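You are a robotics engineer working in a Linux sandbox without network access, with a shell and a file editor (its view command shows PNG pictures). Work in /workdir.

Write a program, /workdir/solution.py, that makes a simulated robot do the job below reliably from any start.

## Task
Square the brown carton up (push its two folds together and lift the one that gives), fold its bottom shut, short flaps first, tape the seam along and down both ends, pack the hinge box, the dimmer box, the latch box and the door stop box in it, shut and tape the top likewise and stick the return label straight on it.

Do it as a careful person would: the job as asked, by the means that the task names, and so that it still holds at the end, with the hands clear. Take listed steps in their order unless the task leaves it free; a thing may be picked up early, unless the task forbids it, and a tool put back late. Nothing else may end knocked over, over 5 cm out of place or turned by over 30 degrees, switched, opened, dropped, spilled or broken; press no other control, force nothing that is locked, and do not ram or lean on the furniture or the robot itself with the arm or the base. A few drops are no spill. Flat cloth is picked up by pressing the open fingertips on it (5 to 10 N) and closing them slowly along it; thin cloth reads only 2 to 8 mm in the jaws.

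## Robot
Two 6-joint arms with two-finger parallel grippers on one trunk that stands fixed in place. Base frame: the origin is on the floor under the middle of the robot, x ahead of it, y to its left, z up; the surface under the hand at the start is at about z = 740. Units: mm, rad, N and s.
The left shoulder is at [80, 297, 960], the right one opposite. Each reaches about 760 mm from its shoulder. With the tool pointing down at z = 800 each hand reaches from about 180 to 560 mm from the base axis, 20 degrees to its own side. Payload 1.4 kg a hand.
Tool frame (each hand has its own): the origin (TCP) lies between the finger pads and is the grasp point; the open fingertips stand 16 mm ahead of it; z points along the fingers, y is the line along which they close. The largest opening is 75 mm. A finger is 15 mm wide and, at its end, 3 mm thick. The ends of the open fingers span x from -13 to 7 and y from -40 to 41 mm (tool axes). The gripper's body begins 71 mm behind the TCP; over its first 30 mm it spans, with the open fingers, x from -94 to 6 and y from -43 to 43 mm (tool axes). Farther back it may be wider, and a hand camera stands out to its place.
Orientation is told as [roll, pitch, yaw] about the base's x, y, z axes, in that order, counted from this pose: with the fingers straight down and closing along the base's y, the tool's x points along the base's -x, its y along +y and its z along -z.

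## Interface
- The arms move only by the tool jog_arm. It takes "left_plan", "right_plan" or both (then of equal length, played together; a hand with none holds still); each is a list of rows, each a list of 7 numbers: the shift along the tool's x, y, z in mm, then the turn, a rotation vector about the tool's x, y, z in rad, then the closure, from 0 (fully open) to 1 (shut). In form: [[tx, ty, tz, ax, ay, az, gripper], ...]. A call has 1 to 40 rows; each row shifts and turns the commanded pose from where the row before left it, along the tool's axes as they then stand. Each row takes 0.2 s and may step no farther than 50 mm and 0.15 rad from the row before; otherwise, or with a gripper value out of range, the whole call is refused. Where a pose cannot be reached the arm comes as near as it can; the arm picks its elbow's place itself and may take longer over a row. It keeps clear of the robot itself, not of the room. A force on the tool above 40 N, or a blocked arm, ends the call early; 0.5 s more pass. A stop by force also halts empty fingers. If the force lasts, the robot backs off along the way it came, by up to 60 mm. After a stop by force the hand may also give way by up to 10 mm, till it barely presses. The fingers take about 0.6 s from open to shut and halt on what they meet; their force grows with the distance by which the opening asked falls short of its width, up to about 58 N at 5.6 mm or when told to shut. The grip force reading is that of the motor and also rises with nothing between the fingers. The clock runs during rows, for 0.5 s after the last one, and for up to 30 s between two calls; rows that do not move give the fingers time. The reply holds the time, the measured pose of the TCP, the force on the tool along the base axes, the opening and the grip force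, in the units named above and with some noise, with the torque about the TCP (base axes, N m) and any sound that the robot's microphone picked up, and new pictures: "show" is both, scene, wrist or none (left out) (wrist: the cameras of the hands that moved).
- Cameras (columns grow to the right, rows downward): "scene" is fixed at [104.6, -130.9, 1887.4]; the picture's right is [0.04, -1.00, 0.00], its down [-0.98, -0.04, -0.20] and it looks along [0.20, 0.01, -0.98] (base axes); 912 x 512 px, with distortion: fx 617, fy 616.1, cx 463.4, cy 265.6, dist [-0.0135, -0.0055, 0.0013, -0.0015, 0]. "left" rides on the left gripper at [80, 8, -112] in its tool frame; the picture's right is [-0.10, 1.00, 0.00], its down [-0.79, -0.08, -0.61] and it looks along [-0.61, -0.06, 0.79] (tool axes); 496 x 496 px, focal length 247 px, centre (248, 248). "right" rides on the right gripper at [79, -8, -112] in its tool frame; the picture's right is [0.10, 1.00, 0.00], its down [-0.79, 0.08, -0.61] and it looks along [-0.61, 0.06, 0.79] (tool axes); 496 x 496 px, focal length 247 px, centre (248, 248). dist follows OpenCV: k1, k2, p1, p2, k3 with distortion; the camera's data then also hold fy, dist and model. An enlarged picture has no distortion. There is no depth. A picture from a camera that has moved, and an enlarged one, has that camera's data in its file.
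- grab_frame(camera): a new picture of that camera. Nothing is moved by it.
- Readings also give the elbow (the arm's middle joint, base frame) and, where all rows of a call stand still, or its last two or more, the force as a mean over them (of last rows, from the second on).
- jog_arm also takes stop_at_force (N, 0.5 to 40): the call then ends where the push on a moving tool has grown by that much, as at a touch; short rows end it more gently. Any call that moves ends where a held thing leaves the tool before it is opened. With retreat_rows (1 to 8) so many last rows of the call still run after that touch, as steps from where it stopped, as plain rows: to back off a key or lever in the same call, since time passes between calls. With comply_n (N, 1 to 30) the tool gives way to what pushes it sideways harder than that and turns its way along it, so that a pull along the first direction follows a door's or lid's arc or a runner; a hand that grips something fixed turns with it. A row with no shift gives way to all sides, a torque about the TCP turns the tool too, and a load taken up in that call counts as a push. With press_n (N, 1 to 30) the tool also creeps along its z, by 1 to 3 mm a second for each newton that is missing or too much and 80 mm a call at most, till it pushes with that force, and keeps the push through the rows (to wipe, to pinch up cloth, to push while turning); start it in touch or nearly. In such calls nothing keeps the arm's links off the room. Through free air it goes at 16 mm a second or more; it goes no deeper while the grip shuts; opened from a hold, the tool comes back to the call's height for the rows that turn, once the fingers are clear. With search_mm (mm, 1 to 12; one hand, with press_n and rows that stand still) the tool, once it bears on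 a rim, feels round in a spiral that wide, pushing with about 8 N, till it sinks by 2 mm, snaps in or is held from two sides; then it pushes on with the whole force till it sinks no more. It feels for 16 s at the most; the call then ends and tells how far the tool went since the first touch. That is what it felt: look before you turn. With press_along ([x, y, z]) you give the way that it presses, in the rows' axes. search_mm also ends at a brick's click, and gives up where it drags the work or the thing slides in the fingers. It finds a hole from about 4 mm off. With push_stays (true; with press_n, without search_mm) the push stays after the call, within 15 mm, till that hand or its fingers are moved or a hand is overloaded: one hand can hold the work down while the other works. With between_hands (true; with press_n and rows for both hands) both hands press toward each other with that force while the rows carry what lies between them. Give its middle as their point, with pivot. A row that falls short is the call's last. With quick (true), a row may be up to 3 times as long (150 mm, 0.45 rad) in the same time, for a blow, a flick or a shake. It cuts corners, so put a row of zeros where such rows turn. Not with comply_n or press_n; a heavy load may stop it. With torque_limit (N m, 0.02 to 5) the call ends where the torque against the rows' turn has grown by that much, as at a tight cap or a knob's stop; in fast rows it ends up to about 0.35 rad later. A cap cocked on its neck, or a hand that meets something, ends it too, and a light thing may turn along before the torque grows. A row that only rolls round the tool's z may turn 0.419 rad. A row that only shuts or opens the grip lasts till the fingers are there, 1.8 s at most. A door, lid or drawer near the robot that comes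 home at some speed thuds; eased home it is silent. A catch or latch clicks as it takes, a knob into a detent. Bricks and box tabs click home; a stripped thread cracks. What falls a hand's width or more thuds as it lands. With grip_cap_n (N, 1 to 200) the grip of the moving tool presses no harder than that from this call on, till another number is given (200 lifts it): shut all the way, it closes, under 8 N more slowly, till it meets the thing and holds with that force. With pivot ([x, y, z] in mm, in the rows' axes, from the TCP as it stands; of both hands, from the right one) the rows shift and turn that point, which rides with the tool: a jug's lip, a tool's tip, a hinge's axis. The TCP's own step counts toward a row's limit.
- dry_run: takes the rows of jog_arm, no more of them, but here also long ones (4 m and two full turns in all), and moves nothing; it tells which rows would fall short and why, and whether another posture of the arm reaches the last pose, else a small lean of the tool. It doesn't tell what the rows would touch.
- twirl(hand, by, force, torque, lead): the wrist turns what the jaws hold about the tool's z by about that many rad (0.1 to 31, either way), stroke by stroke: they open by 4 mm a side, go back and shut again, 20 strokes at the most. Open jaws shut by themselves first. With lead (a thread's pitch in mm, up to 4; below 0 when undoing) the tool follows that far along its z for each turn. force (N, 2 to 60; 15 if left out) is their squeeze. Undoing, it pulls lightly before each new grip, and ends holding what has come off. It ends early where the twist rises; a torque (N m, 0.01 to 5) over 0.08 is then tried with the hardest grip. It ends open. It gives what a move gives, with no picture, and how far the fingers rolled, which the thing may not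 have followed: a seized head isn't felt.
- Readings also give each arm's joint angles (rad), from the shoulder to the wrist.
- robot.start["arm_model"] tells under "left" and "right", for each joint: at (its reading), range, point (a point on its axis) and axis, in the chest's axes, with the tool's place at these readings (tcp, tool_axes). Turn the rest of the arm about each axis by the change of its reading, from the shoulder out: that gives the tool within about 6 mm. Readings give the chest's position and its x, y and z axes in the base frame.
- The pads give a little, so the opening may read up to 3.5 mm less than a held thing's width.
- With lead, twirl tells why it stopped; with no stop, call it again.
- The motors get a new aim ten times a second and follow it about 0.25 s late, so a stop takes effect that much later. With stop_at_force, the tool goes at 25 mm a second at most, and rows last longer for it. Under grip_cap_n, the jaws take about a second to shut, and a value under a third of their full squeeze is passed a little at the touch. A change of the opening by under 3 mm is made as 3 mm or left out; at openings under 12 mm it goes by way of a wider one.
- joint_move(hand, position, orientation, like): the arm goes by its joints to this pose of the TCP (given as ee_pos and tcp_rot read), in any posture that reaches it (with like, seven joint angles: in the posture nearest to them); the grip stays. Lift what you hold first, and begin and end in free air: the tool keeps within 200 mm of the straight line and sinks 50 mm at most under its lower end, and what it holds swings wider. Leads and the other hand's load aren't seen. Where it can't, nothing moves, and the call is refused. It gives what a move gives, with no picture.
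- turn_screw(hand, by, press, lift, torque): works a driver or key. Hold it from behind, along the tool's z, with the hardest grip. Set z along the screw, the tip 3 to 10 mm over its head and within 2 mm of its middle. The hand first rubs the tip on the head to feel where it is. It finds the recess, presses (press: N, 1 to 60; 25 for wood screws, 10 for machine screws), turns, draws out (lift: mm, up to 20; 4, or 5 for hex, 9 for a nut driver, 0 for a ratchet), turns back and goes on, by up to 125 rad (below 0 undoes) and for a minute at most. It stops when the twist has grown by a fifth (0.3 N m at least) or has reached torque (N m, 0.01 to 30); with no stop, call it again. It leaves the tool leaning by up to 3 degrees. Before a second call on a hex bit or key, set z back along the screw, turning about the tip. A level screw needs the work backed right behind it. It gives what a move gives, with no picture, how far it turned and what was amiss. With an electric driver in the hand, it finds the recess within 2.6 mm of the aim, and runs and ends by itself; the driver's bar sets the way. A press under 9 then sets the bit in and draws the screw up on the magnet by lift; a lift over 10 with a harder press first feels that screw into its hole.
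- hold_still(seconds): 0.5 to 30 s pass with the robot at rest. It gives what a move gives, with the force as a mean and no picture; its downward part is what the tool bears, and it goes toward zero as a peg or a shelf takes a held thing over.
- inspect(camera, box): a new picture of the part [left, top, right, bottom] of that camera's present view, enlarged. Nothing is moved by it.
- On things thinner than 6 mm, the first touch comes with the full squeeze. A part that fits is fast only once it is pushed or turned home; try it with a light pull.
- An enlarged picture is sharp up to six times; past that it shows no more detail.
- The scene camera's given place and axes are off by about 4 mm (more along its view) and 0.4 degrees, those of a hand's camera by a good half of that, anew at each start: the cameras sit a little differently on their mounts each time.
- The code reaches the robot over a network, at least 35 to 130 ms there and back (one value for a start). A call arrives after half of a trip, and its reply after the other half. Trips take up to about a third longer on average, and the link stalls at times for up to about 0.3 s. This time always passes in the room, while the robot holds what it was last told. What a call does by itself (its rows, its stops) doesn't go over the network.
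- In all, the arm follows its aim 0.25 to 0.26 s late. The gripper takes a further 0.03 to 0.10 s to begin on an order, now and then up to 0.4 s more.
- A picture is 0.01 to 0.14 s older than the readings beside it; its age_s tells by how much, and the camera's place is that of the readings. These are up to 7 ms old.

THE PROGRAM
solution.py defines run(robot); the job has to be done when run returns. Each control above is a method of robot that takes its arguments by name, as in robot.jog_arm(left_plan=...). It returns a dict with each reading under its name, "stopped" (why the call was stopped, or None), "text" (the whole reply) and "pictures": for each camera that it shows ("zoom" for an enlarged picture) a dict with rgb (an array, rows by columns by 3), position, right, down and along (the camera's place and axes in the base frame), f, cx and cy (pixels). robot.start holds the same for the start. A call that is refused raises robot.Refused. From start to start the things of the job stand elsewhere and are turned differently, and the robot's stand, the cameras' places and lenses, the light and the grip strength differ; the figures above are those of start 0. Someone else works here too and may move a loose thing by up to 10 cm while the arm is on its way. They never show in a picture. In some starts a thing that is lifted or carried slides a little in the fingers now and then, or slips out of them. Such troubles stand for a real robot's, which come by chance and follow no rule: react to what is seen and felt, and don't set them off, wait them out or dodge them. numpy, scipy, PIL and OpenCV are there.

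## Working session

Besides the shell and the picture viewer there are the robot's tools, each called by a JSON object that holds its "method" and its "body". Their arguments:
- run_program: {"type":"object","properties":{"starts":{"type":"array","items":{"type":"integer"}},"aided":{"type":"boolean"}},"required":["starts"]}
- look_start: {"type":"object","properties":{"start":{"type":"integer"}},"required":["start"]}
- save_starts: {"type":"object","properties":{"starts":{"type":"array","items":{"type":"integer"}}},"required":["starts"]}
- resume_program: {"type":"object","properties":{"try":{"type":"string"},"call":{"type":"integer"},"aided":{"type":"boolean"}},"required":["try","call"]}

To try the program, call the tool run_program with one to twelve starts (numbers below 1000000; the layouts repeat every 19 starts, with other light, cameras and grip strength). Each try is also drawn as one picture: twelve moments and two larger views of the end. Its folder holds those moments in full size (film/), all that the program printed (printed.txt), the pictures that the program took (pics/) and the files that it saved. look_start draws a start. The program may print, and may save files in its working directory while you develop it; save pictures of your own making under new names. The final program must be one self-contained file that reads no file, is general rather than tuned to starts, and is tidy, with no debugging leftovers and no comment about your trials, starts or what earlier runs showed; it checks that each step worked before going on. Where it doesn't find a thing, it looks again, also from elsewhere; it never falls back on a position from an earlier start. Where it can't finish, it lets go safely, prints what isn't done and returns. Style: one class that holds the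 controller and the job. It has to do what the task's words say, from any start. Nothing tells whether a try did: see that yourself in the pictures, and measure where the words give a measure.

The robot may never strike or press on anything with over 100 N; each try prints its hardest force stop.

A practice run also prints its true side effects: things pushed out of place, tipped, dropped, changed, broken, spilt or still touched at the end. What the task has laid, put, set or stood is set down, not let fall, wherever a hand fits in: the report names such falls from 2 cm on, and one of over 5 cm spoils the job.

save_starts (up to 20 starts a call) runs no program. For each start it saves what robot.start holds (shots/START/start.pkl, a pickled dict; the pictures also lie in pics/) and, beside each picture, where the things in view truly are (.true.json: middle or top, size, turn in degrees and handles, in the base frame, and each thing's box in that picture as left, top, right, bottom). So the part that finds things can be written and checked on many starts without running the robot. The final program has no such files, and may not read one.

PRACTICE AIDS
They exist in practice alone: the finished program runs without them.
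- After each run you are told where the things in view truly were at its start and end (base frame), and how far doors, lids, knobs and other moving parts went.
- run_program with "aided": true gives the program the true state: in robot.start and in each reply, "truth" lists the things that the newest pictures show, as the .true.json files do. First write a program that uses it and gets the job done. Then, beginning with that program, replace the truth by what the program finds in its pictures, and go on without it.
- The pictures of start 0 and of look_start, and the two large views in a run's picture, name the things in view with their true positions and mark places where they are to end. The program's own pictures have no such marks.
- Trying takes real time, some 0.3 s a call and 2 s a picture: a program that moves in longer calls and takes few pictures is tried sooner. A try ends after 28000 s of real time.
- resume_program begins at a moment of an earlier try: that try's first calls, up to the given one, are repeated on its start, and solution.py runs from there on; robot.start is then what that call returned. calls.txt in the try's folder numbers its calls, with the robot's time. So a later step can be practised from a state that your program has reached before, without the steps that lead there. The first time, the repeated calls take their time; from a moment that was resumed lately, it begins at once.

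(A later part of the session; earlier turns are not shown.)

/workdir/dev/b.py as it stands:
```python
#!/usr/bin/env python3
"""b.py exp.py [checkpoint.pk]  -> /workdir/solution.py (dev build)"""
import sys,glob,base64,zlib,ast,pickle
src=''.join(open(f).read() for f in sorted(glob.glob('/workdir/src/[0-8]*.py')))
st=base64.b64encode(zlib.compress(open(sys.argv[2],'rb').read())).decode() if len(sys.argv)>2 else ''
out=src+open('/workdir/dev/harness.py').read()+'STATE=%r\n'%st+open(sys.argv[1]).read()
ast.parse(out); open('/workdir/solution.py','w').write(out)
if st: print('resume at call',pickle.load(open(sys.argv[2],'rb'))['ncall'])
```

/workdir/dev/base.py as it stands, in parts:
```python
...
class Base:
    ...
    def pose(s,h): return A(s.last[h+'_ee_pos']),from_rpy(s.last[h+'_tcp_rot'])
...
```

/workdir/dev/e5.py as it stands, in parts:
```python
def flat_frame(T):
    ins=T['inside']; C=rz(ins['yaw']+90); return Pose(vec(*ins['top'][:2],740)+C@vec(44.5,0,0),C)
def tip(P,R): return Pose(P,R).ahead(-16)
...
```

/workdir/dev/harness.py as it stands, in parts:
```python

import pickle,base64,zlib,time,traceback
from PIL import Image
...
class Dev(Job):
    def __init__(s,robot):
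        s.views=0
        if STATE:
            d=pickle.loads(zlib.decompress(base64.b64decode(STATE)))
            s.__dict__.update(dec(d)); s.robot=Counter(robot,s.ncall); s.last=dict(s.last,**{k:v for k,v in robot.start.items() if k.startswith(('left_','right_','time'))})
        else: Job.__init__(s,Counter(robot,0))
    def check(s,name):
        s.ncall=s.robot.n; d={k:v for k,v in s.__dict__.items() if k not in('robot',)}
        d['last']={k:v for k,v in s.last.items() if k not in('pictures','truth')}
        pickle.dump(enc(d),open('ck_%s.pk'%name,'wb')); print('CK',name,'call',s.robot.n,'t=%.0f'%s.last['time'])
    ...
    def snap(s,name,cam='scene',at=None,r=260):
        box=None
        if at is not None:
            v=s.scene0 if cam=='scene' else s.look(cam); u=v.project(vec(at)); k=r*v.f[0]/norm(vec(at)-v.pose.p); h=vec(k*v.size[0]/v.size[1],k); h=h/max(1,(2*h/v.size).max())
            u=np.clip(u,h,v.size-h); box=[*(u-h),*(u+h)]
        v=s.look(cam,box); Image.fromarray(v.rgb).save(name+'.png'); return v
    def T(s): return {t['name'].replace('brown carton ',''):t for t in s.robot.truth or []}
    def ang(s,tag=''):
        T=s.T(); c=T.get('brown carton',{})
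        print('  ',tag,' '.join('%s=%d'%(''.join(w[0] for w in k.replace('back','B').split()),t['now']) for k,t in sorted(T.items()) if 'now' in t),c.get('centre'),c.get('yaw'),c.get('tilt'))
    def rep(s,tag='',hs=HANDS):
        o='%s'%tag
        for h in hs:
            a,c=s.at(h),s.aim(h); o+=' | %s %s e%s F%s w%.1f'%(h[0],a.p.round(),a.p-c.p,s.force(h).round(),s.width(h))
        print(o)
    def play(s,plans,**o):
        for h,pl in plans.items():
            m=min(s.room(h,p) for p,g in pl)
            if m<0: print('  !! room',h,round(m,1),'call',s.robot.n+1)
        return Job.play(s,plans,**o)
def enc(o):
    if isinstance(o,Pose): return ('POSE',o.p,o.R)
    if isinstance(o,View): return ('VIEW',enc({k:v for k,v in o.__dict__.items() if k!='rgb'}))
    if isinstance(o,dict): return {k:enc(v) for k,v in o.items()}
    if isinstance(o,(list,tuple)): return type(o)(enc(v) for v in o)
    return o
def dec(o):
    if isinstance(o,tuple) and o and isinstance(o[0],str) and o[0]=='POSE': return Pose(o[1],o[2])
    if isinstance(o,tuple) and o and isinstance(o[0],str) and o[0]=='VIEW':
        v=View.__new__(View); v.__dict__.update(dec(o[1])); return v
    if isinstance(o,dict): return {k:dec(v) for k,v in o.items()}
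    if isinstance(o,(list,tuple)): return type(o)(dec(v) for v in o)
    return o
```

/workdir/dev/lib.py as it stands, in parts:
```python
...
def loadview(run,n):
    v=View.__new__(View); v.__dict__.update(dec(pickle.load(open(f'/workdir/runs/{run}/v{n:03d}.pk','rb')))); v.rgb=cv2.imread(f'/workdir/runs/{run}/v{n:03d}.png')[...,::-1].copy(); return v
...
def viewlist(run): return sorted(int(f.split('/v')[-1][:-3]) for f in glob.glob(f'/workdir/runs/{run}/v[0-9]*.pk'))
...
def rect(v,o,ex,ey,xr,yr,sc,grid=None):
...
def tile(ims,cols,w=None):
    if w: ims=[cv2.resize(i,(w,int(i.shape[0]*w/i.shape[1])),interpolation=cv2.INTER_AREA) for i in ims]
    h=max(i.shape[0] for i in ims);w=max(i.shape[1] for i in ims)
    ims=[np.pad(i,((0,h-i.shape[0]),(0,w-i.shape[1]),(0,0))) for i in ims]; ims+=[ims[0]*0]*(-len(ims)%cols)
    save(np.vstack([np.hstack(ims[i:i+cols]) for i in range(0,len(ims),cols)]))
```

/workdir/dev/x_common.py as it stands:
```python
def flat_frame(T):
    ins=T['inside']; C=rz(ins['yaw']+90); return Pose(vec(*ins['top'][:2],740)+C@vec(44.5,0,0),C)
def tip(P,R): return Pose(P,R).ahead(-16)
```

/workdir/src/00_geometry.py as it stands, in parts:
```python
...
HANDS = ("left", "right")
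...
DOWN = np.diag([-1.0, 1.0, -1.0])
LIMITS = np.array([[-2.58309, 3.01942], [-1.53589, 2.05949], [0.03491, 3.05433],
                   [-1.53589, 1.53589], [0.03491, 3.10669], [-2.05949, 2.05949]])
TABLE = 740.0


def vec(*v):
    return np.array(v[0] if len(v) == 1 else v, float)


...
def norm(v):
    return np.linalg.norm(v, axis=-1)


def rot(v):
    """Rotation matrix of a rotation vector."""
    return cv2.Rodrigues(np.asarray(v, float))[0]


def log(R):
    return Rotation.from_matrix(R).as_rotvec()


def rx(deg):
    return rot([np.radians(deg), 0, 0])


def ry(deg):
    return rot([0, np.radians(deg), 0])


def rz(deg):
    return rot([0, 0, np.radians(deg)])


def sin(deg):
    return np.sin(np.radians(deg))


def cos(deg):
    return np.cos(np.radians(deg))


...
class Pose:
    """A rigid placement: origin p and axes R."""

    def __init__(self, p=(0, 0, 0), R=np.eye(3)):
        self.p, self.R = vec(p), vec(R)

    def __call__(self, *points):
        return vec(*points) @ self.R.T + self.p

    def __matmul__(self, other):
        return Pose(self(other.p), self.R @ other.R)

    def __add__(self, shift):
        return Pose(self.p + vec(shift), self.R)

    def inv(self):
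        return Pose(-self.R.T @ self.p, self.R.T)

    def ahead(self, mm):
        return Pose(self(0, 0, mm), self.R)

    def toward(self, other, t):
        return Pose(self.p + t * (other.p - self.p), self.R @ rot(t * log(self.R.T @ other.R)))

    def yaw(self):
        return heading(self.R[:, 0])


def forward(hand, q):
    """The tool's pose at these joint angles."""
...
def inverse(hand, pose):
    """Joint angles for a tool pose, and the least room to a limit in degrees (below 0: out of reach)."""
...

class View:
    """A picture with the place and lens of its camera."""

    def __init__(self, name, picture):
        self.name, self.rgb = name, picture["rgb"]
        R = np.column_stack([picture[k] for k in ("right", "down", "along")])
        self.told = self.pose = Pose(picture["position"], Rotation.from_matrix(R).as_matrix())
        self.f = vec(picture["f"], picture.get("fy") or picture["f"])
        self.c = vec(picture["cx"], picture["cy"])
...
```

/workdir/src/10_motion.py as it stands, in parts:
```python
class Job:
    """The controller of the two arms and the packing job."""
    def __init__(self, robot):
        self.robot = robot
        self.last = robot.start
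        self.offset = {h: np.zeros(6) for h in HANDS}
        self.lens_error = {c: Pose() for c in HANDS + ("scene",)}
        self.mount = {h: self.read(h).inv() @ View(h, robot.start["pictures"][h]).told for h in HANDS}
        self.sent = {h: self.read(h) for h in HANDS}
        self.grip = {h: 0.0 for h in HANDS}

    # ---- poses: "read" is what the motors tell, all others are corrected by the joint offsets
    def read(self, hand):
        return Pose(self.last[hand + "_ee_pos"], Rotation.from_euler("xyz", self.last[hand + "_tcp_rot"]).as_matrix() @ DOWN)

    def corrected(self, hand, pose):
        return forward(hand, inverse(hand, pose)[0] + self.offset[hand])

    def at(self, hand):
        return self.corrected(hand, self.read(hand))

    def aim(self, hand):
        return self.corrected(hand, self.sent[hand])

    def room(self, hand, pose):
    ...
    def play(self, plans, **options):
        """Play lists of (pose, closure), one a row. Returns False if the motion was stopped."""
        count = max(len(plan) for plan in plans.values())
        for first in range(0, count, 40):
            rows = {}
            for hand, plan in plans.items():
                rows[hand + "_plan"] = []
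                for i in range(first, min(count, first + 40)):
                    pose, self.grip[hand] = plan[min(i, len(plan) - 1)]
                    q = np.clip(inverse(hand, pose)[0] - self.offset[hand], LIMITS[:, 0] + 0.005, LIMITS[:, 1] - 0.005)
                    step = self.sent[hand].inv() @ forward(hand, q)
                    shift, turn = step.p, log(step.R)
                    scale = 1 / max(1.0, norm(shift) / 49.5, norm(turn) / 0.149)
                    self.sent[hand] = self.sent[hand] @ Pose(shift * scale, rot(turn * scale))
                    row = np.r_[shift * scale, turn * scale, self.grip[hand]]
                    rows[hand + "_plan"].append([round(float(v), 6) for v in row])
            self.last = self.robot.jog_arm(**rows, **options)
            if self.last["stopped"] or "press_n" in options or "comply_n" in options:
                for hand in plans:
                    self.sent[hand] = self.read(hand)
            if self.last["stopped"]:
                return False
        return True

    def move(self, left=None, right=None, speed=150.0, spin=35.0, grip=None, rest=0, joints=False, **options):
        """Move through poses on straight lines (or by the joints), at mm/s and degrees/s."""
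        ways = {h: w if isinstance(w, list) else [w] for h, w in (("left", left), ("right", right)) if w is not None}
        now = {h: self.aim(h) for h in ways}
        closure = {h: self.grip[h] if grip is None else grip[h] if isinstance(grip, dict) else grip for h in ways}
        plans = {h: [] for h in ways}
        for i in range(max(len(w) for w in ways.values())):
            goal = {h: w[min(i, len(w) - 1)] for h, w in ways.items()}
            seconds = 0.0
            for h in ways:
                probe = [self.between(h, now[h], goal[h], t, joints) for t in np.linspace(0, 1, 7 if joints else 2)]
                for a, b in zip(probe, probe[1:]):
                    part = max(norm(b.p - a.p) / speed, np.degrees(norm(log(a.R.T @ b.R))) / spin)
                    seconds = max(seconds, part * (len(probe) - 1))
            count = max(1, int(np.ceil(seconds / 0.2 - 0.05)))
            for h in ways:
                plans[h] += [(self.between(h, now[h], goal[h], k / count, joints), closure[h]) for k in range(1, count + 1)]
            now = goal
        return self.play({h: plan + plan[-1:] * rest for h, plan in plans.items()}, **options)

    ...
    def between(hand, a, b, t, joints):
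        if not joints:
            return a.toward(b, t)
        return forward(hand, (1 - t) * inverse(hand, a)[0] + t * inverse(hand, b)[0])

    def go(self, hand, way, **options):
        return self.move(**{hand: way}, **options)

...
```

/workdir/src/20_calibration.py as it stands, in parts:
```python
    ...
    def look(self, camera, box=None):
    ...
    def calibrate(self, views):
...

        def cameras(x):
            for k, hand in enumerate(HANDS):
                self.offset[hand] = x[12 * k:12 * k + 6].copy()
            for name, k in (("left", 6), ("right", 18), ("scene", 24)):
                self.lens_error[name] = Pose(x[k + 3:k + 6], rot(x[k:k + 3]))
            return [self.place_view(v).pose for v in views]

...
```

View /tmp/m.png

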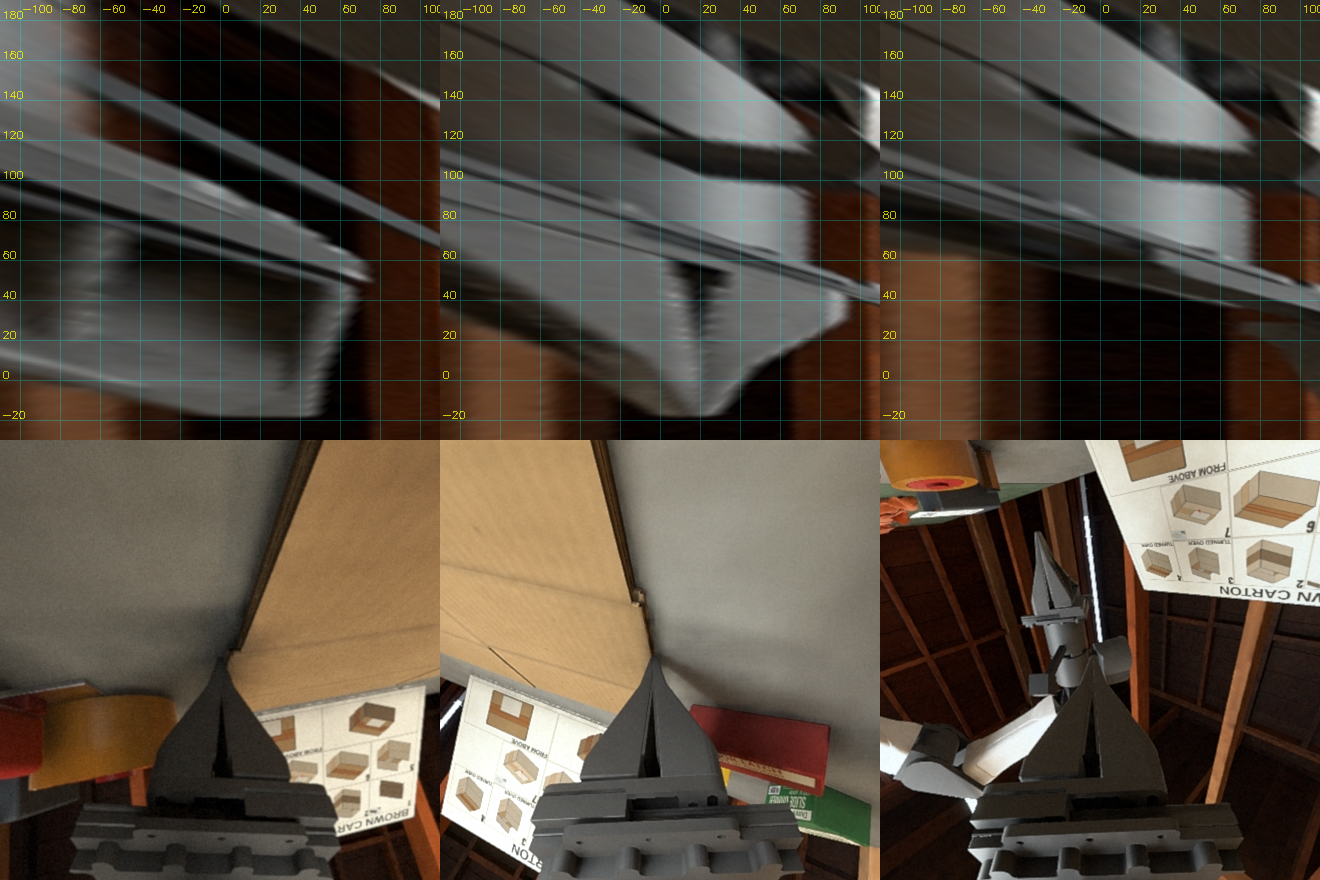

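```bash
cd /workdir/dev; cat > /tmp/a.py <<'E'
exec(open('/workdir/dev/lib.py').read())
run='008_start8'; n=viewlist(run); ims=[]
for k in range(3):
    v=loadview(run,n[1+k]); G=dec(pickle.load(open(f'/workdir/runs/{run}/g{k}.pk','rb')))
    v.rgb=(255*(v.rgb/255.)**.6).astype(np.uint8)
    ims.append(rect(v,G(-20*(k>0),0,0),G.R[:,0 if k==0 else 1],-G.R[:,2],(-120,120),(-30,220),2,20))
tile(ims,3)
E
python3 /tmp/a.py
cat x_common.py > e5.py; cat >> e5.py <<'E'
def run(robot):
    s=Dev(robot); s.look('scene'); F=flat_frame(s.T())
    RL=F.R@rx(-25)@ry(-25)@DOWN; RR=F.R@rx(15)@ry(-35)@DOWN
    s.move(left=tip(F(0,108,1),RL),right=tip(F(-20,-270,0),RR),speed=20,rest=2); s.rep('in')
    arc=lambda a:tip(F(-20,-120-150*cos(a),150*sin(a)),RR)
    for a0,a1 in ((0,6),(6,15),(15,45),(45,90),(90,114)):
        s.go('right',[arc(a) for a in range(a0+3,a1+1,3)],speed=60,rest=2); s.rep('a%d'%a1)
        s.snap('a%d'%a1,at=F(0,-50,80)); s.ang()
    s.go('right',[arc(a) for a in range(111,80,-3)]+[tip(F(0,-290,200),RR)],speed=60,rest=5)
    s.snap('b',at=F(0,-50,80)); s.ang()
E
./b.py e5.py ../runs/008_start8/ck_in.pk
```

```text
resume at call 37
```

View /tmp/m.png

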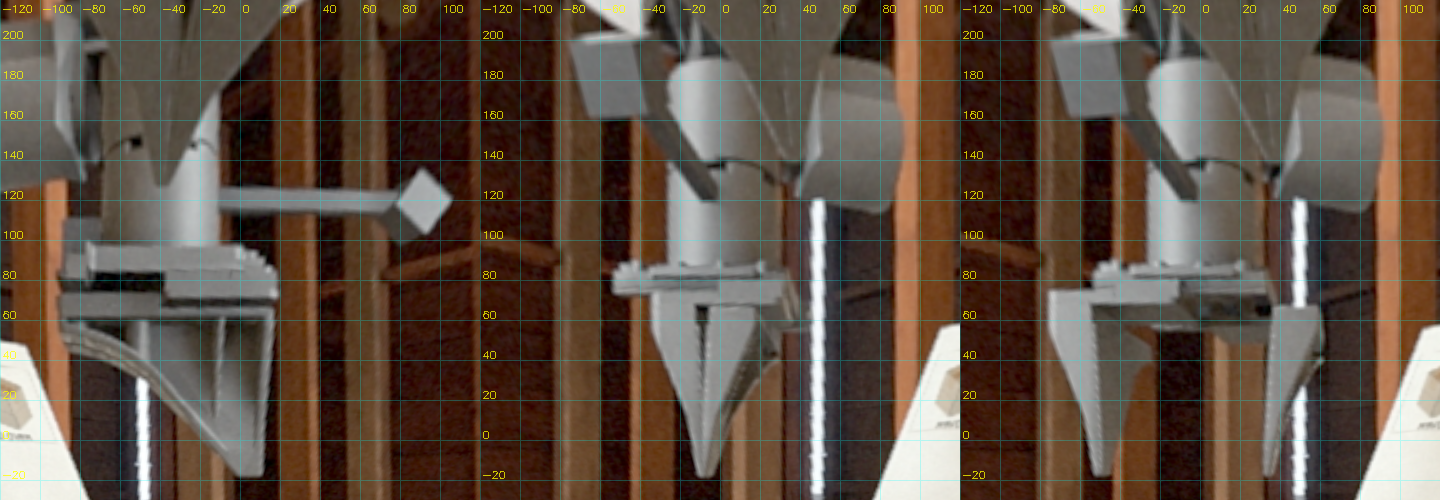

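{"method": "resume_program", "body": {"try": "008_start8", "call": 37, "aided": true}}

```text
start 8: the program ran to its end; ended at 67 s after 14 calls; force stops 0; side effects: none; picture: runs/009_start8/film.png
truly, at the start (base frame, mm): brown carton middle [353.0, 120.0, 742.0], turned -89.0 degrees; hinge box middle [352.0, 436.0, 754.0], turned -103.0 degrees; brown carton inside top [308.0, 119.0, 828.0], turned -89.0 degrees; dimmer box middle [543.0, 418.0, 759.0], turned -9.0 degrees; latch box middle [405.0, 316.0, 756.0], turned 115.0 degrees; door stop box middle [550.0, 297.0, 757.0], turned -1.0 degrees; return label middle [464.0, -403.0, 815.0], turned -89.0 degrees; brown carton back bottom flap middle [262.0, -52.0, 752.0], turned to 0.0 degrees (shut 90.0, open 0.0); brown carton back wall middle [356.0, -50.0, 752.0], turned to 178.0 degrees (shut 90.0, open 0.0); brown carton front bottom flap middle [259.0, 118.0, 742.0], turned to 0.0 degrees (shut 90.0, open 0.0); brown carton left bottom flap middle [262.0, 153.0, 749.0], turned to 0.0 degrees (shut 90.0, open 0.0); brown carton back top flap middle [450.0, -48.0, 752.0], turned to 0.0 degrees (shut 90.0, open 0.0); brown carton left wall middle [352.0, 155.0, 749.0], turned to 2.0 degrees (shut 90.0, open 0.0); brown carton front top flap middle [447.0, 122.0, 742.0], turned to 0.0 degrees (shut 90.0, open 0.0); brown carton left top flap middle [442.0, 157.0, 749.0], turned to 0.0 degrees (shut 90.0, open 0.0); red tape gun middle [379.0, -271.0, 769.0], turned 3.0 degrees
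truly, at the end (base frame, mm): brown carton middle [353.0, 107.0, 742.0], turned -92.0 degrees; hinge box middle [352.0, 436.0, 754.0], turned -103.0 degrees; brown carton inside top [309.0, 109.0, 828.0], turned -92.0 degrees; dimmer box middle [543.0, 418.0, 759.0], turned -9.0 degrees; latch box middle [405.0, 316.0, 756.0], turned 115.0 degrees; door stop box middle [550.0, 297.0, 757.0], turned -1.0 degrees; return label middle [464.0, -403.0, 815.0], turned -89.0 degrees; brown carton left wall middle [355.0, 166.0, 802.0], turned to 42.1 degrees (shut 90.0, open 0.0); brown carton left bottom flap middle [265.0, 168.0, 802.0], turned to 0.0 degrees (shut 90.0, open 0.0); brown carton left top flap middle [445.0, 163.0, 802.0], turned to -0.0 degrees (shut 90.0, open 0.0); brown carton front bottom flap middle [259.0, 110.0, 743.0], turned to 1.1 degrees (shut 90.0, open 0.0); brown carton front top flap middle [447.0, 105.0, 742.0], turned to 0.7 degrees (shut 90.0, open 0.0); brown carton right wall middle [348.0, -77.0, 799.0], turned to 42.1 degrees (shut 90.0, open 0.0); brown carton back wall middle [350.0, -19.0, 860.0], turned to 137.9 degrees (shut 90.0, open 0.0); brown carton right top flap middle [438.0, -79.0, 799.0], turned to -0.1 degrees (shut 90.0, open 0.0); brown carton right bottom flap middle [258.0, -74.0, 799.0], turned to -0.1 degrees (shut 90.0, open 0.0)
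truly, parts that move: brown carton back bottom flap turns from 90 (shut) to 0 (open) degrees: 0 at the start, 0 to 0.1 on the way, 0.1 at the end; brown carton back wall turns from 90 (shut) to 0 (open) degrees: 178 at the start, 70.6 to 178 on the way, 137.9 at the end; brown carton front bottom flap turns from 90 (shut) to 0 (open) degrees: 0 at the start, 0 to 1.1 on the way, 1.1 at the end; brown carton left bottom flap turns from 90 (shut) to 0 (open) degrees: 0 at the start, 0 to 0 on the way, 0 at the end; brown carton back top flap turns from 90 (shut) to 0 (open) degrees: 0 at the start, 0 to 0.1 on the way, 0.1 at the end; brown carton left wall turns from 90 (shut) to 0 (open) degrees: 2 at the start, 2 to 109.4 on the way, 42.1 at the end; brown carton front top flap turns from 90 (shut) to 0 (open) degrees: 0 at the start, 0 to 0.7 on the way, 0.7 at the end; brown carton left top flap turns from 90 (shut) to 0 (open) degrees: 0 at the start, 0 to 0 on the way, -0 at the end
in | l [344. 246. 754.] e[ 0.4 11.9  0.2] F[-1.  6.  4.] w0.0 | r [ 328. -168.  754.] e[  0.2 -14.2   1.1] F[-5. -7.  9.] w0.0
a6 | l [345. 245. 755.] e[ 1.5 10.7  0.6] F[-2.  6.  5.] w0.0 | r [ 321. -169.  760.] e[ -7.  -16.2  -7.8] F[-1. -4. -2.] w0.0
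    Bbf=0 Bw=178 fbf=0 lbf=0 ltf=0 lw=2 rbf=0 rw=2 [353.0, 118.0, 744.0] -90.0 1
a15 | l [345. 245. 755.] e[ 1.7 10.8  0.6] F[-1.  5.  2.] w0.0 | r [ 320. -168.  782.] e[ -7.6 -19.2  -9.7] F[-1. -4. -1.] w0.0
    Bbf=0 Bw=178 fbf=0 lbf=0 ltf=0 lw=2 rbf=0 rw=2 [353.0, 119.0, 750.0] -91.0 4
a45 | l [348. 251. 753.] e[ 4.1 17.  -1.5] F[-1.  5.  4.] w0.0 | r [ 317. -150.  842.] e[-10.2 -39.4 -16.3] F[-1. -7. -1.] w0.0
    Bbf=0 Bw=178 fbf=0 lbf=0 ltf=0 lw=2 rbf=0 rw=2 [354.0, 128.0, 768.0] -92.0 12
a90 | l [349. 255. 752.] e[ 5.6 21.2 -1.9] F[-2.  8.  5.] w0.0 | r [ 295. -129.  872.] e[ -30.3 -124.8  -30.5] F[ -3. -19.   5.] w0.0
    Bbf=0 Bw=177 fbf=0 ftf=0 lbf=0 ltf=0 lw=2 rbf=0 rw=2 [348.0, 134.0, 776.0] -96.0 17
a114 | l [350. 256. 753.] e[ 6.4 22.  -1.5] F[-2.  8.  3.] w0.0 | r [333.  18. 894.] e[  8.2 -39.3   4.4] F[ 1. -5.  7.] w0.0
    Bbf=0 Btf=0 Bw=70 lbf=0 ltf=0 lw=109 rbf=0 rtf=0 rw=109 [359.0, 92.0, 744.0] -90.0 1
    Btf=0 Bw=137 fbf=1 ftf=0 lbf=0 ltf=0 lw=42 rbf=0 rw=42 [353.0, 107.0, 742.0] -92.0 0
```

```bash
cd /workdir/dev; python3 - <<'E'
s=open('harness.py').read()
s=s.replace("        return Job.play(s,plans,**o)","""        r=Job.play(s,plans,**o)
        with open('k.txt','a') as f:
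            for h in plans: f.write(json.dumps([s.robot.n,h,list(inverse(h,s.sent[h])[0]),list(inverse(h,s.read(h))[0]),s.last[h+'_force'],s.last[h+'_ft_torque']])+'\\n')
        return r""").replace("import pickle,","import json,pickle,")
open('harness.py','w').write(s)
E
cat x_common.py > e5.py; cat >> e5.py <<'E'
def run(robot):
    s=Dev(robot); s.look('scene'); F=flat_frame(s.T())
    RL=F.R@rx(-25)@ry(-25)@DOWN; RR=F.R@rx(15)@ry(-35)@DOWN
    for d in (15,30,40,50,60,70,80):
        s.move(left=tip(F(0,120-d*.7,1),RL),right=tip(F(-20,-285+d,3+d*.15),RR),speed=30,rest=3); s.rep('d%d'%d); s.ang()
        if s.T()['right wall']['now']>10: break
    s.snap('a',at=F(0,-50,80)); s.ang()
    s.check('open')
E
./b.py e5.py ../runs/008_start8/ck_in.pk
```

```text
resume at call 37
```

{"method": "resume_program", "body": {"try": "008_start8", "call": 37, "aided": true}}

```text
start 8: the program ran to its end; ended at 56 s after 9 calls; force stops 0; side effects: returns is still touched; returns back is still touched; returns left is still touched; picture: runs/010_start8/film.png
truly, at the start (base frame, mm): brown carton middle [353.0, 120.0, 742.0], turned -89.0 degrees; hinge box middle [352.0, 436.0, 754.0], turned -103.0 degrees; brown carton inside top [308.0, 119.0, 828.0], turned -89.0 degrees; dimmer box middle [543.0, 418.0, 759.0], turned -9.0 degrees; latch box middle [405.0, 316.0, 756.0], turned 115.0 degrees; door stop box middle [550.0, 297.0, 757.0], turned -1.0 degrees; return label middle [464.0, -403.0, 815.0], turned -89.0 degrees; brown carton back bottom flap middle [262.0, -52.0, 752.0], turned to 0.0 degrees (shut 90.0, open 0.0); brown carton back wall middle [356.0, -50.0, 752.0], turned to 178.0 degrees (shut 90.0, open 0.0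); brown carton front bottom flap middle [259.0, 118.0, 742.0], turned to 0.0 degrees (shut 90.0, open 0.0); brown carton left bottom flap middle [262.0, 153.0, 749.0], turned to 0.0 degrees (shut 90.0, open 0.0); brown carton back top flap middle [450.0, -48.0, 752.0], turned to 0.0 degrees (shut 90.0, open 0.0); brown carton left wall middle [352.0, 155.0, 749.0], turned to 2.0 degrees (shut 90.0, open 0.0); brown carton front top flap middle [447.0, 122.0, 742.0], turned to 0.0 degrees (shut 90.0, open 0.0); brown carton left top flap middle [442.0, 157.0, 749.0], turned to 0.0 degrees (shut 90.0, open 0.0); red tape gun middle [379.0, -271.0, 769.0], turned 3.0 degrees
truly, at the end (base frame, mm): brown carton middle [363.0, 118.0, 742.0], turned -93.0 degrees; hinge box middle [352.0, 436.0, 754.0], turned -103.0 degrees; brown carton inside top [318.0, 120.0, 829.0], turned -93.0 degrees; dimmer box middle [543.0, 418.0, 759.0], turned -9.0 degrees; latch box middle [405.0, 316.0, 756.0], turned 115.0 degrees; door stop box middle [550.0, 297.0, 757.0], turned -1.0 degrees; return label middle [464.0, -403.0, 815.0], turned -89.0 degrees; brown carton left wall middle [364.0, 153.0, 749.0], turned to 2.0 degrees (shut 90.0, open 0.0); brown carton right wall middle [354.0, -87.0, 744.0], turned to 2.0 degrees (shut 90.0, open 0.0); brown carton right bottom flap middle [264.0, -83.0, 744.0], turned to -0.0 degrees (shut 90.0, open 0.0); brown carton left bottom flap middle [274.0, 157.0, 749.0], turned to 0.0 degrees (shut 90.0, open 0.0); red tape gun middle [379.0, -271.0, 769.0], turned 3.0 degrees; brown carton back wall middle [355.0, -52.0, 751.0], turned to 178.0 degrees (shut 90.0, open 0.0); brown carton left top flap middle [454.0, 149.0, 749.0], turned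 to 0.0 degrees (shut 90.0, open 0.0); brown carton back bottom flap middle [262.0, -47.0, 751.0], turned to 0.0 degrees (shut 90.0, open 0.0); brown carton front bottom flap middle [269.0, 122.0, 742.0], turned to 0.0 degrees (shut 90.0, open 0.0)
truly, parts that move: brown carton back bottom flap turns from 90 (shut) to 0 (open) degrees: 0 at the start, 0 to 0 on the way, 0 at the end; brown carton back wall turns from 90 (shut) to 0 (open) degrees: 178 at the start, 178 to 178 on the way, 178 at the end; brown carton front bottom flap turns from 90 (shut) to 0 (open) degrees: 0 at the start, 0 to 0 on the way, 0 at the end; brown carton left bottom flap turns from 90 (shut) to 0 (open) degrees: 0 at the start, 0 to 0 on the way, 0 at the end; brown carton back top flap turns from 90 (shut) to 0 (open) degrees: 0 at the start, 0 to 0 on the way, 0 at the end; brown carton left wall turns from 90 (shut) to 0 (open) degrees: 2 at the start, 2 to 2 on the way, 2 at the end; brown carton front top flap turns from 90 (shut) to 0 (open) degrees: 0 at the start, 0 to 0 on the way, 0 at the end; brown carton left top flap turns from 90 (shut) to 0 (open) degrees: 0 at the start, 0 to 0 on the way, 0 at the end
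d15 | l [345. 245. 754.] e[1.5 9.8 0.1] F[-1.  5.  3.] w0.0 | r [ 327. -169.  754.] e[ -0.8 -15.1  -4. ] F[ 0. -4.  1.] w0.0
    Bbf=0 Bw=178 fbf=0 lbf=0 ltf=0 lw=2 rbf=0 rw=2 [355.0, 119.0, 742.0] -89.0 0
d30 | l [347. 244. 754.] e[ 3.3 18.9  0.1] F[-2.  9.  9.] w0.0 | r [ 327. -168.  754.] e[ -0.9 -29.3  -5.9] F[-2. -8.  4.] w0.0
    Bbf=0 Bw=178 fbf=0 lbf=0 ltf=0 lw=2 rbf=0 rw=2 [356.0, 119.0, 742.0] -90.0 0
d40 | l [351. 243. 754.] e[ 7.1 24.8  0.2] F[-3. 10.  7.] w0.0 | r [ 325. -168.  754.] e[ -2.9 -38.8  -7.3] F[-1. -9.  6.] w0.0
    Bbf=0 Bw=178 fbf=0 lbf=0 ltf=0 lw=2 rbf=0 rw=2 [358.0, 119.0, 742.0] -91.0 0
d50 | l [355. 242. 754.] e[10.5 30.9  0.3] F[-3. 11.  9.] w0.0 | r [ 323. -167.  754.] e[ -4.3 -48.2  -8.8] F[ -4. -11.   8.] w0.0
    Bbf=0 Bw=178 fbf=0 lbf=0 ltf=0 lw=2 rbf=0 rw=2 [361.0, 118.0, 742.0] -92.0 0
d60 | l [356. 241. 752.] e[11.6 37.2 -1.7] F[-5. 14. 11.] w0.0 | r [ 322. -166.  754.] e[ -4.9 -57.  -10.4] F[ -2. -14.   8.] w0.0
    Bbf=0 Bw=178 fbf=0 lbf=0 ltf=0 lw=2 rbf=0 rw=2 [363.0, 118.0, 742.0] -92.0 0
d70 | l [356. 240. 753.] e[11.4 43.4 -1.6] F[-5. 16. 14.] w0.0 | r [ 322. -166.  754.] e[ -4.9 -66.6 -11.9] F[ -1. -14.   7.] w0.0
    Bbf=0 Bw=178 fbf=0 lbf=0 ltf=0 lw=2 rbf=0 rw=2 [363.0, 118.0, 742.0] -92.0 0
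d80 | l [356. 239. 752.] e[11.4 49.5 -1.7] F[-8. 16. 18.] w0.0 | r [ 321. -165.  754.] e[ -5.9 -76.1 -13.5] F[ -2. -15.   7.] w0.0
    Bbf=0 Bw=178 fbf=0 lbf=0 ltf=0 lw=2 rbf=0 rw=2 [363.0, 118.0, 742.0] -93.0 0
    Bbf=0 Bw=178 fbf=0 lbf=0 ltf=0 lw=2 rbf=0 rw=2 [363.0, 118.0, 742.0] -93.0 0
CK open call 46 t=56
```

```bash
cd /workdir/dev; cat > /tmp/a.py <<'E'
exec(open('/workdir/dev/lib.py').read())
np.set_printoptions(precision=2)
def jac(h,q):
    a=forward(h,q); J=[]
    for i in range(6):
        b=forward(h,q+1e-5*np.eye(6)[i]); J.append(np.r_[(b.p-a.p)/1000,log(b.R@a.R.T)]/1e-5)
    return vec(J).T
for l in open('/workdir/runs/010_start8/k.txt'):
    n,h,qs,qr,F,T=json.loads(l); dq=vec(qr)-vec(qs); tau=jac(h,vec(qr)).T@np.r_[F,T]
    print(n,h[0],'dq',np.degrees(dq),'tau',tau,'K',(tau/dq).round())
E
python3 /tmp/a.py
```

```text
39 l dq [-0.96 -0.56 -0.38  1.36  1.73 -0.69] tau [-1.23 -0.65 -0.15  0.05  0.5  -0.17] K [74. 67. 23.  2. 17. 14.]
39 r dq [-0.76 -0.03  0.41  1.09  2.89 -1.17] tau [-1.18  0.14  0.66  0.26  0.62 -0.17] K [  89. -295.   93.   14.   12.    8.]
40 l dq [-2.   -1.02 -0.26  1.62  2.97 -1.41] tau [-2.49 -1.86 -0.46  0.03  0.9  -0.21] K [ 71. 105. 102.   1.  17.   9.]
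40 r dq [-1.55 -0.38  0.77  2.45  5.34 -2.15] tau [-1.77 -0.26  1.37  0.55  1.02 -0.35] K [ 66.  40. 102.  13.  11.   9.]
41 l dq [-2.27 -1.26 -0.24  1.24  4.51 -1.96] tau [-2.78 -1.28  0.05  0.2   1.23 -0.35] K [ 70.  58. -11.   9.  16.  10.]
41 r dq [-1.68 -0.72  1.35  3.32  7.32 -2.4 ] tau [-2.06 -0.59  1.29  0.53  1.23 -0.35] K [70. 47. 55.  9. 10.  8.]
42 l dq [-2.6  -1.48 -0.09  0.72  6.1  -2.09] tau [-3.19 -1.87 -0.26  0.04  1.32 -0.36] K [ 70.  72. 162.   3.  12.  10.]
42 r dq [-2.13 -0.89  1.68  4.38  8.54 -3.15] tau [-2.38 -0.58  2.31  1.08  1.61 -0.5 ] K [64. 37. 79. 14. 11.  9.]
43 l dq [-2.81 -1.36 -0.12  0.88  7.93 -2.54] tau [-3.84 -1.83  0.67  0.43  1.75 -0.58] K [  78.   77. -322.   28.   13.   13.]
43 r dq [-2.53 -0.86  1.67  5.79  9.78 -3.56] tau [-3.42 -0.58  2.41  1.2   2.2  -0.63] K [77. 39. 83. 12. 13. 10.]
44 l dq [-3.3  -1.82  0.08  1.47  9.05 -3.17] tau [-4.25 -2.45  0.38  0.4   1.92 -0.61] K [ 74.  77. 260.  16.  12.  11.]
44 r dq [-2.75 -0.71  1.85  6.76 11.63 -3.83] tau [-3.54 -0.21  2.71  1.34  2.26 -0.65] K [74. 17. 84. 11. 11. 10.]
45 l dq [-3.59 -2.22  0.07  2.42 10.51 -3.6 ] tau [-4.3  -3.16  0.7   0.6   2.04 -0.67] K [ 68.  82. 548.  14.  11.  11.]
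45 r dq [-3.13 -0.63  2.23  7.6  12.77 -4.51] tau [-3.8  -0.02  3.17  1.64  2.53 -0.7 ] K [70.  2. 82. 12. 11.  9.]
```

```bash
cd /workdir/src; python3 - <<'E'
s=open('00_geometry.py').read()
s=s.replace("TABLE = 740.0\n","STIFFNESS = np.array([80.0, 80.0, 80.0, 10.5, 10.5, 10.0])  # N m / rad\nTABLE = 740.0\n")
s=s.replace('''    """A rigid placement: origin p and axes R."""

    def __init__(self, p=(0, 0, 0), R=np.eye(3)):
        self.p, self.R = vec(p), vec(R)
''','''    """A rigid placement: origin p and axes R. As a hand's goal it may hold a push (force, and torque about p)."""

    def __init__(self, p=(0, 0, 0), R=np.eye(3), push=np.zeros(6)):
        self.p, self.R, self.push = vec(p), vec(R), push
''')
s=s.replace("return Pose(self.p + vec(shift), self.R)","return Pose(self.p + vec(shift), self.R, self.push)")
s=s.replace('''    def toward(self, other, t):
        return Pose(self.p + t * (other.p - self.p), self.R @ rot(t * log(self.R.T @ other.R)))
''','''    def pushing(self, force, point=None):
        lever = np.zeros(3) if point is None else (vec(point) - self.p) / 1000
        return Pose(self.p, self.R, np.r_[force, np.cross(lever, force)])

    def toward(self, other, t):
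        return Pose(self.p + t * (other.p - self.p), self.R @ rot(t * log(self.R.T @ other.R)),
                    self.push + t * (other.push - self.push))
''')
s=s.replace('''class View:''','''def jacobian(hand, q):
    """Tool speed (m) and spin for each joint's speed."""
    a = forward(hand, q)
    columns = []
    for step in np.eye(6) * 1e-5:
        b = forward(hand, q + step)
        spin = b.R @ a.R.T
        columns.append(np.r_[(b.p - a.p) / 1000, spin[2, 1], spin[0, 2], spin[1, 0]] / 1e-5)
    return np.column_stack(columns)


class View:''')
open('00_geometry.py','w').write(s)
s=open('10_motion.py').read()
s=s.replace("        self.grip = {h: 0.0 for h in HANDS}\n","        self.goal = dict(self.sent)\n        self.load = {h: None for h in HANDS}\n        self.grip = {h: 0.0 for h in HANDS}\n")
s=s.replace('''        return self.corrected(hand, self.sent[hand])
''','''        return self.goal[hand]

    def give(self, hand, pose):
        """How far the soft joints yield to the pose's push and to the weight in the hand."""
        push = pose.push
        if self.load[hand] is not None:
            weight, middle = self.load[hand]
            push = push + pose.pushing((0, 0, weight), pose(middle)).push
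        return jacobian(hand, inverse(hand, pose)[0]).T @ push / STIFFNESS if push.any() else np.zeros(6)
''')
s=s.replace('''                    q = np.clip(inverse(hand, pose)[0] - self.offset[hand], LIMITS[:, 0] + 0.005, LIMITS[:, 1] - 0.005)
                    step = self.sent[hand].inv() @ forward(hand, q)
''','''                    self.goal[hand] = pose
                    q = inverse(hand, pose)[0] - self.offset[hand] + self.give(hand, pose)
                    step = self.sent[hand].inv() @ forward(hand, np.clip(q, LIMITS[:, 0] + 0.005, LIMITS[:, 1] - 0.005))
''')
s=s.replace("                    self.sent[hand] = self.read(hand)\n","                    self.sent[hand], self.goal[hand] = self.read(hand), self.at(hand)\n")
s=s.replace('''                for a, b in zip(probe, probe[1:]):''','''                seconds = max(seconds, norm(goal[h].push[:3] - now[h].push[:3]) / 10)
                for a, b in zip(probe, probe[1:]):''')
s=s.replace('''        return forward(hand, (1 - t) * inverse(hand, a)[0] + t * inverse(hand, b)[0])''','''        pose = forward(hand, (1 - t) * inverse(hand, a)[0] + t * inverse(hand, b)[0])
        return Pose(pose.p, pose.R, a.push + t * (b.push - a.push))''')
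open('10_motion.py','w').write(s)
s=open('20_calibration.py').read()
s=s.replace("        cameras(x)\n        good","        cameras(x)\n        self.goal = {h: self.corrected(h, self.sent[h]) for h in HANDS}\n        good")
open('20_calibration.py','w').write(s)
s=open('../dev/harness.py').read()
s=s.replace("('POSE',o.p,o.R)","('POSE',o.p,o.R,o.push)").replace("return Pose(o[1],o[2])","return Pose(*o[1:])")
s=s.replace("        else: Job.__init__","""            if 'goal' not in s.__dict__: s.goal={h:s.corrected(h,s.sent[h]) for h in HANDS}; s.load={h:None for h in HANDS}
        else: Job.__init__""")
open('../dev/harness.py','w').write(s)
E
cd ../dev; cat x_common.py > e5.py; cat >> e5.py <<'E'
def run(robot):
    s=Dev(robot); s.look('scene'); F=flat_frame(s.T())
    RL=F.R@rx(-25)@ry(-25)@DOWN; RR=F.R@rx(15)@ry(-35)@DOWN
    L0=s.at('left')(0,0,16); R0=s.at('right')(0,0,16); print(F.inv()(L0),F.inv()(R0))
    def both(f,lift):
        a=np.degrees(lift/405); d=F.R@vec(0,cos(a),-sin(a)); Rp=R0+F.R@vec(0,405*(1-cos(a)),lift)
        s.move(left=tip(L0,RL).pushing(-f*d*(1,1,0)+(0,0,-1),L0),right=tip(Rp,RR).pushing(f*d+(0,0,.5),Rp),speed=30,rest=3); s.rep('f%d l%d'%(f,lift)); s.ang()
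        return s.T()['right wall']['now']>10
    for f,l in ((6,0),(8,20),(8,60),(12,60),(16,60),(20,60),(25,60),(30,60)):
        if both(f,l): break
    s.snap('a',at=F(0,-50,80)); s.snap('r','right'); s.snap('l','left')
    s.check('open')
E
./b.py e5.py ../runs/008_start8/ck_in.pk
```

```text
resume at call 37
```

{"method": "resume_program", "body": {"try": "008_start8", "call": 37, "aided": true}}

```text
start 8: the program ran to its end; ended at 60 s after 12 calls; force stops 0; side effects: returns is still touched; returns right is still touched; returns left is still touched; picture: runs/011_start8/film.png
truly, at the start (base frame, mm): brown carton middle [353.0, 120.0, 742.0], turned -89.0 degrees; hinge box middle [352.0, 436.0, 754.0], turned -103.0 degrees; brown carton inside top [308.0, 119.0, 828.0], turned -89.0 degrees; dimmer box middle [543.0, 418.0, 759.0], turned -9.0 degrees; latch box middle [405.0, 316.0, 756.0], turned 115.0 degrees; door stop box middle [550.0, 297.0, 757.0], turned -1.0 degrees; return label middle [464.0, -403.0, 815.0], turned -89.0 degrees; brown carton back bottom flap middle [262.0, -52.0, 752.0], turned to 0.0 degrees (shut 90.0, open 0.0); brown carton back wall middle [356.0, -50.0, 752.0], turned to 178.0 degrees (shut 90.0, open 0.0); brown carton front bottom flap middle [259.0, 118.0, 742.0], turned to 0.0 degrees (shut 90.0, open 0.0); brown carton left bottom flap middle [262.0, 153.0, 749.0], turned to 0.0 degrees (shut 90.0, open 0.0); brown carton back top flap middle [450.0, -48.0, 752.0], turned to 0.0 degrees (shut 90.0, open 0.0); brown carton left wall middle [352.0, 155.0, 749.0], turned to 2.0 degrees (shut 90.0, open 0.0); brown carton front top flap middle [447.0, 122.0, 742.0],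 turned to 0.0 degrees (shut 90.0, open 0.0); brown carton left top flap middle [442.0, 157.0, 749.0], turned to 0.0 degrees (shut 90.0, open 0.0); red tape gun middle [379.0, -271.0, 769.0], turned 3.0 degrees
truly, at the end (base frame, mm): brown carton middle [351.0, 121.0, 759.0], turned -90.0 degrees; hinge box middle [352.0, 436.0, 754.0], turned -103.0 degrees; brown carton inside top [306.0, 133.0, 845.0], turned -90.0 degrees; dimmer box middle [543.0, 418.0, 759.0], turned -9.0 degrees; latch box middle [405.0, 316.0, 756.0], turned 115.0 degrees; door stop box middle [550.0, 297.0, 757.0], turned -1.0 degrees; return label middle [464.0, -403.0, 815.0], turned -89.0 degrees; brown carton left wall middle [351.0, 156.0, 761.0], turned to 2.1 degrees (shut 90.0, open 0.0); brown carton right wall middle [351.0, -82.0, 791.0], turned to 2.1 degrees (shut 90.0, open 0.0); brown carton right bottom flap middle [261.0, -82.0, 791.0], turned to -0.0 degrees (shut 90.0, open 0.0); brown carton left bottom flap middle [261.0, 156.0, 761.0], turned to 0.0 degrees (shut 90.0, open 0.0); brown carton back wall middle [351.0, -46.0, 793.0], turned to 177.9 degrees (shut 90.0, open 0.0); red tape gun middle [379.0, -271.0, 769.0], turned 3.0 degrees; brown carton left top flap middle [441.0, 156.0, 761.0], turned to 0.0 degrees (shut 90.0, open 0.0); brown carton back bottom flap middle [257.0, -46.0, 793.0], turned to 0.0 degrees (shut 90.0, open 0.0); brown carton front bottom flap middle [257.0, 121.0, 759.0], turned to -0.0 degrees (shut 90.0, open 0.0)
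truly, parts that move: brown carton back bottom flap turns from 90 (shut) to 0 (open) degrees: 0 at the start, 0 to 0 on the way, 0 at the end; brown carton back wall turns from 90 (shut) to 0 (open) degrees: 178 at the start, 177.9 to 178 on the way, 177.9 at the end; brown carton front bottom flap turns from 90 (shut) to 0 (open) degrees: 0 at the start, 0 to 0 on the way, -0 at the end; brown carton left bottom flap turns from 90 (shut) to 0 (open) degrees: 0 at the start, 0 to 0 on the way, 0 at the end; brown carton back top flap turns from 90 (shut) to 0 (open) degrees: 0 at the start, 0 to 0 on the way, 0 at the end; brown carton left wall turns from 90 (shut) to 0 (open) degrees: 2 at the start, 2 to 2.1 on the way, 2.1 at the end; brown carton front top flap turns from 90 (shut) to 0 (open) degrees: 0 at the start, 0 to 0 on the way, 0 at the end; brown carton left top flap turns from 90 (shut) to 0 (open) degrees: 0 at the start, 0 to 0 on the way, 0 at the end
[ -0.9 121.3   1.4] [ -20.1 -286.     1.2]
f6 l0 | l [342. 246. 755.] e[-0.7 -1.4  0.2] F[-0.  5. -0.] w0.0 | r [ 327. -169.  754.] e[-0.9  1.1  0.5] F[ 0. -5. -0.] w0.0
    Bbf=0 Bw=178 fbf=0 lbf=0 ltf=0 lw=2 rbf=0 rw=2 [352.0, 120.0, 742.0] -89.0 0
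f8 l20 | l [342. 245. 755.] e[-0.7 -1.6  0.2] F[-0.  7.  0.] w0.0 | r [ 325. -168.  773.] e[-3.2  1.8 -1.3] F[-0. -6. -2.] w0.0
    Bbf=0 Bw=178 fbf=0 lbf=0 ltf=0 lw=2 rbf=0 rw=2 [352.0, 120.0, 747.0] -90.0 3
f8 l60 | l [342. 246. 755.] e[-0.8 -1.5  0.2] F[-0.  6.  0.] w0.0 | r [ 325. -165.  812.] e[-2.9  1.1 -1.5] F[ 0. -7. -1.] w0.0
    Bbf=0 Bw=178 fbf=0 lbf=0 ltf=0 lw=2 rbf=0 rw=2 [351.0, 121.0, 759.0] -90.0 8
f12 l60 | l [342. 245. 755.] e[-0.7 -2.2  0.3] F[ 1. 10.  1.] w0.0 | r [ 326. -163.  813.] e[-2.   2.3 -0.6] F[  2. -10.  -1.] w0.0
    Bbf=0 Bw=178 fbf=0 lbf=0 ltf=0 lw=2 rbf=0 rw=2 [352.0, 121.0, 759.0] -89.0 8
f16 l60 | l [342. 244. 755.] e[-1.  -3.3  0.5] F[-0. 15. -0.] w0.0 | r [ 325. -163.  813.] e[-2.8  2.9 -0.7] F[  0. -12.   2.] w0.0
    Bbf=0 Bw=178 fbf=0 lbf=0 ltf=0 lw=2 rbf=0 rw=2 [351.0, 121.0, 759.0] -90.0 8
f20 l60 | l [341. 243. 755.] e[-1.3 -3.8  0.8] F[-0. 17.  2.] w0.0 | r [ 325. -162.  814.] e[-2.9  4.  -0.2] F[ -0. -17.  -2.] w0.0
    Bbf=0 Bw=177 fbf=0 lbf=0 ltf=0 lw=2 rbf=0 rw=2 [351.0, 121.0, 759.0] -90.0 8
f25 l60 | l [341. 242. 755.] e[-1.5 -4.9  0.9] F[-2. 21.  2.] w0.0 | r [ 325. -161.  814.] e[-3.6  4.9 -0.4] F[ -0. -21.   1.] w0.0
    Bbf=0 Bw=177 fbf=0 lbf=0 ltf=0 lw=2 rbf=0 rw=2 [351.0, 121.0, 759.0] -90.0 8
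f30 l60 | l [341. 241. 755.] e[-1.6 -6.2  1. ] F[ 0. 26.  1.] w0.0 | r [ 324. -160.  814.] e[-4.5  5.8  0.5] F[  1. -26.   2.] w0.0
    Bbf=0 Bw=177 fbf=0 lbf=0 ltf=0 lw=2 rbf=0 rw=2 [351.0, 121.0, 759.0] -90.0 8
CK open call 49 t=60
```

```bash
cd /workdir/dev; cat x_common.py > e5.py; cat >> e5.py <<'E'
def run(robot):
    s=Dev(robot); s.look('scene'); F=flat_frame(s.T())
    s.move(left=Pose(F(-60,135,150),rz(-20)@ry(-60)@DOWN),right=Pose(F(-60,-300,150),rz(20)@ry(-60)@DOWN),joints=True)
    s.move(left=Pose(F(-30,135,70),rz(-25)@ry(-35)@DOWN),right=Pose(F(-30,-300,70),rz(25)@ry(-35)@DOWN),rest=2)
    s.snap('l','left',at=F(-45,120,5),r=16); s.snap('r','right',at=F(-45,-290,10),r=16)
    s.move(left=Pose(F(40,60,100),rz(-80)@ry(-25)@DOWN),right=Pose(F(50,-200,130),rz(90)@ry(-20)@DOWN),rest=2)
    s.snap('l2','left',at=F(50,120,5),r=16); s.snap('r2','right',at=F(50,-290,10),r=16)
E
./b.py e5.py ../runs/006_start8/ck_cal.pk
```

```text
resume at call 24
```

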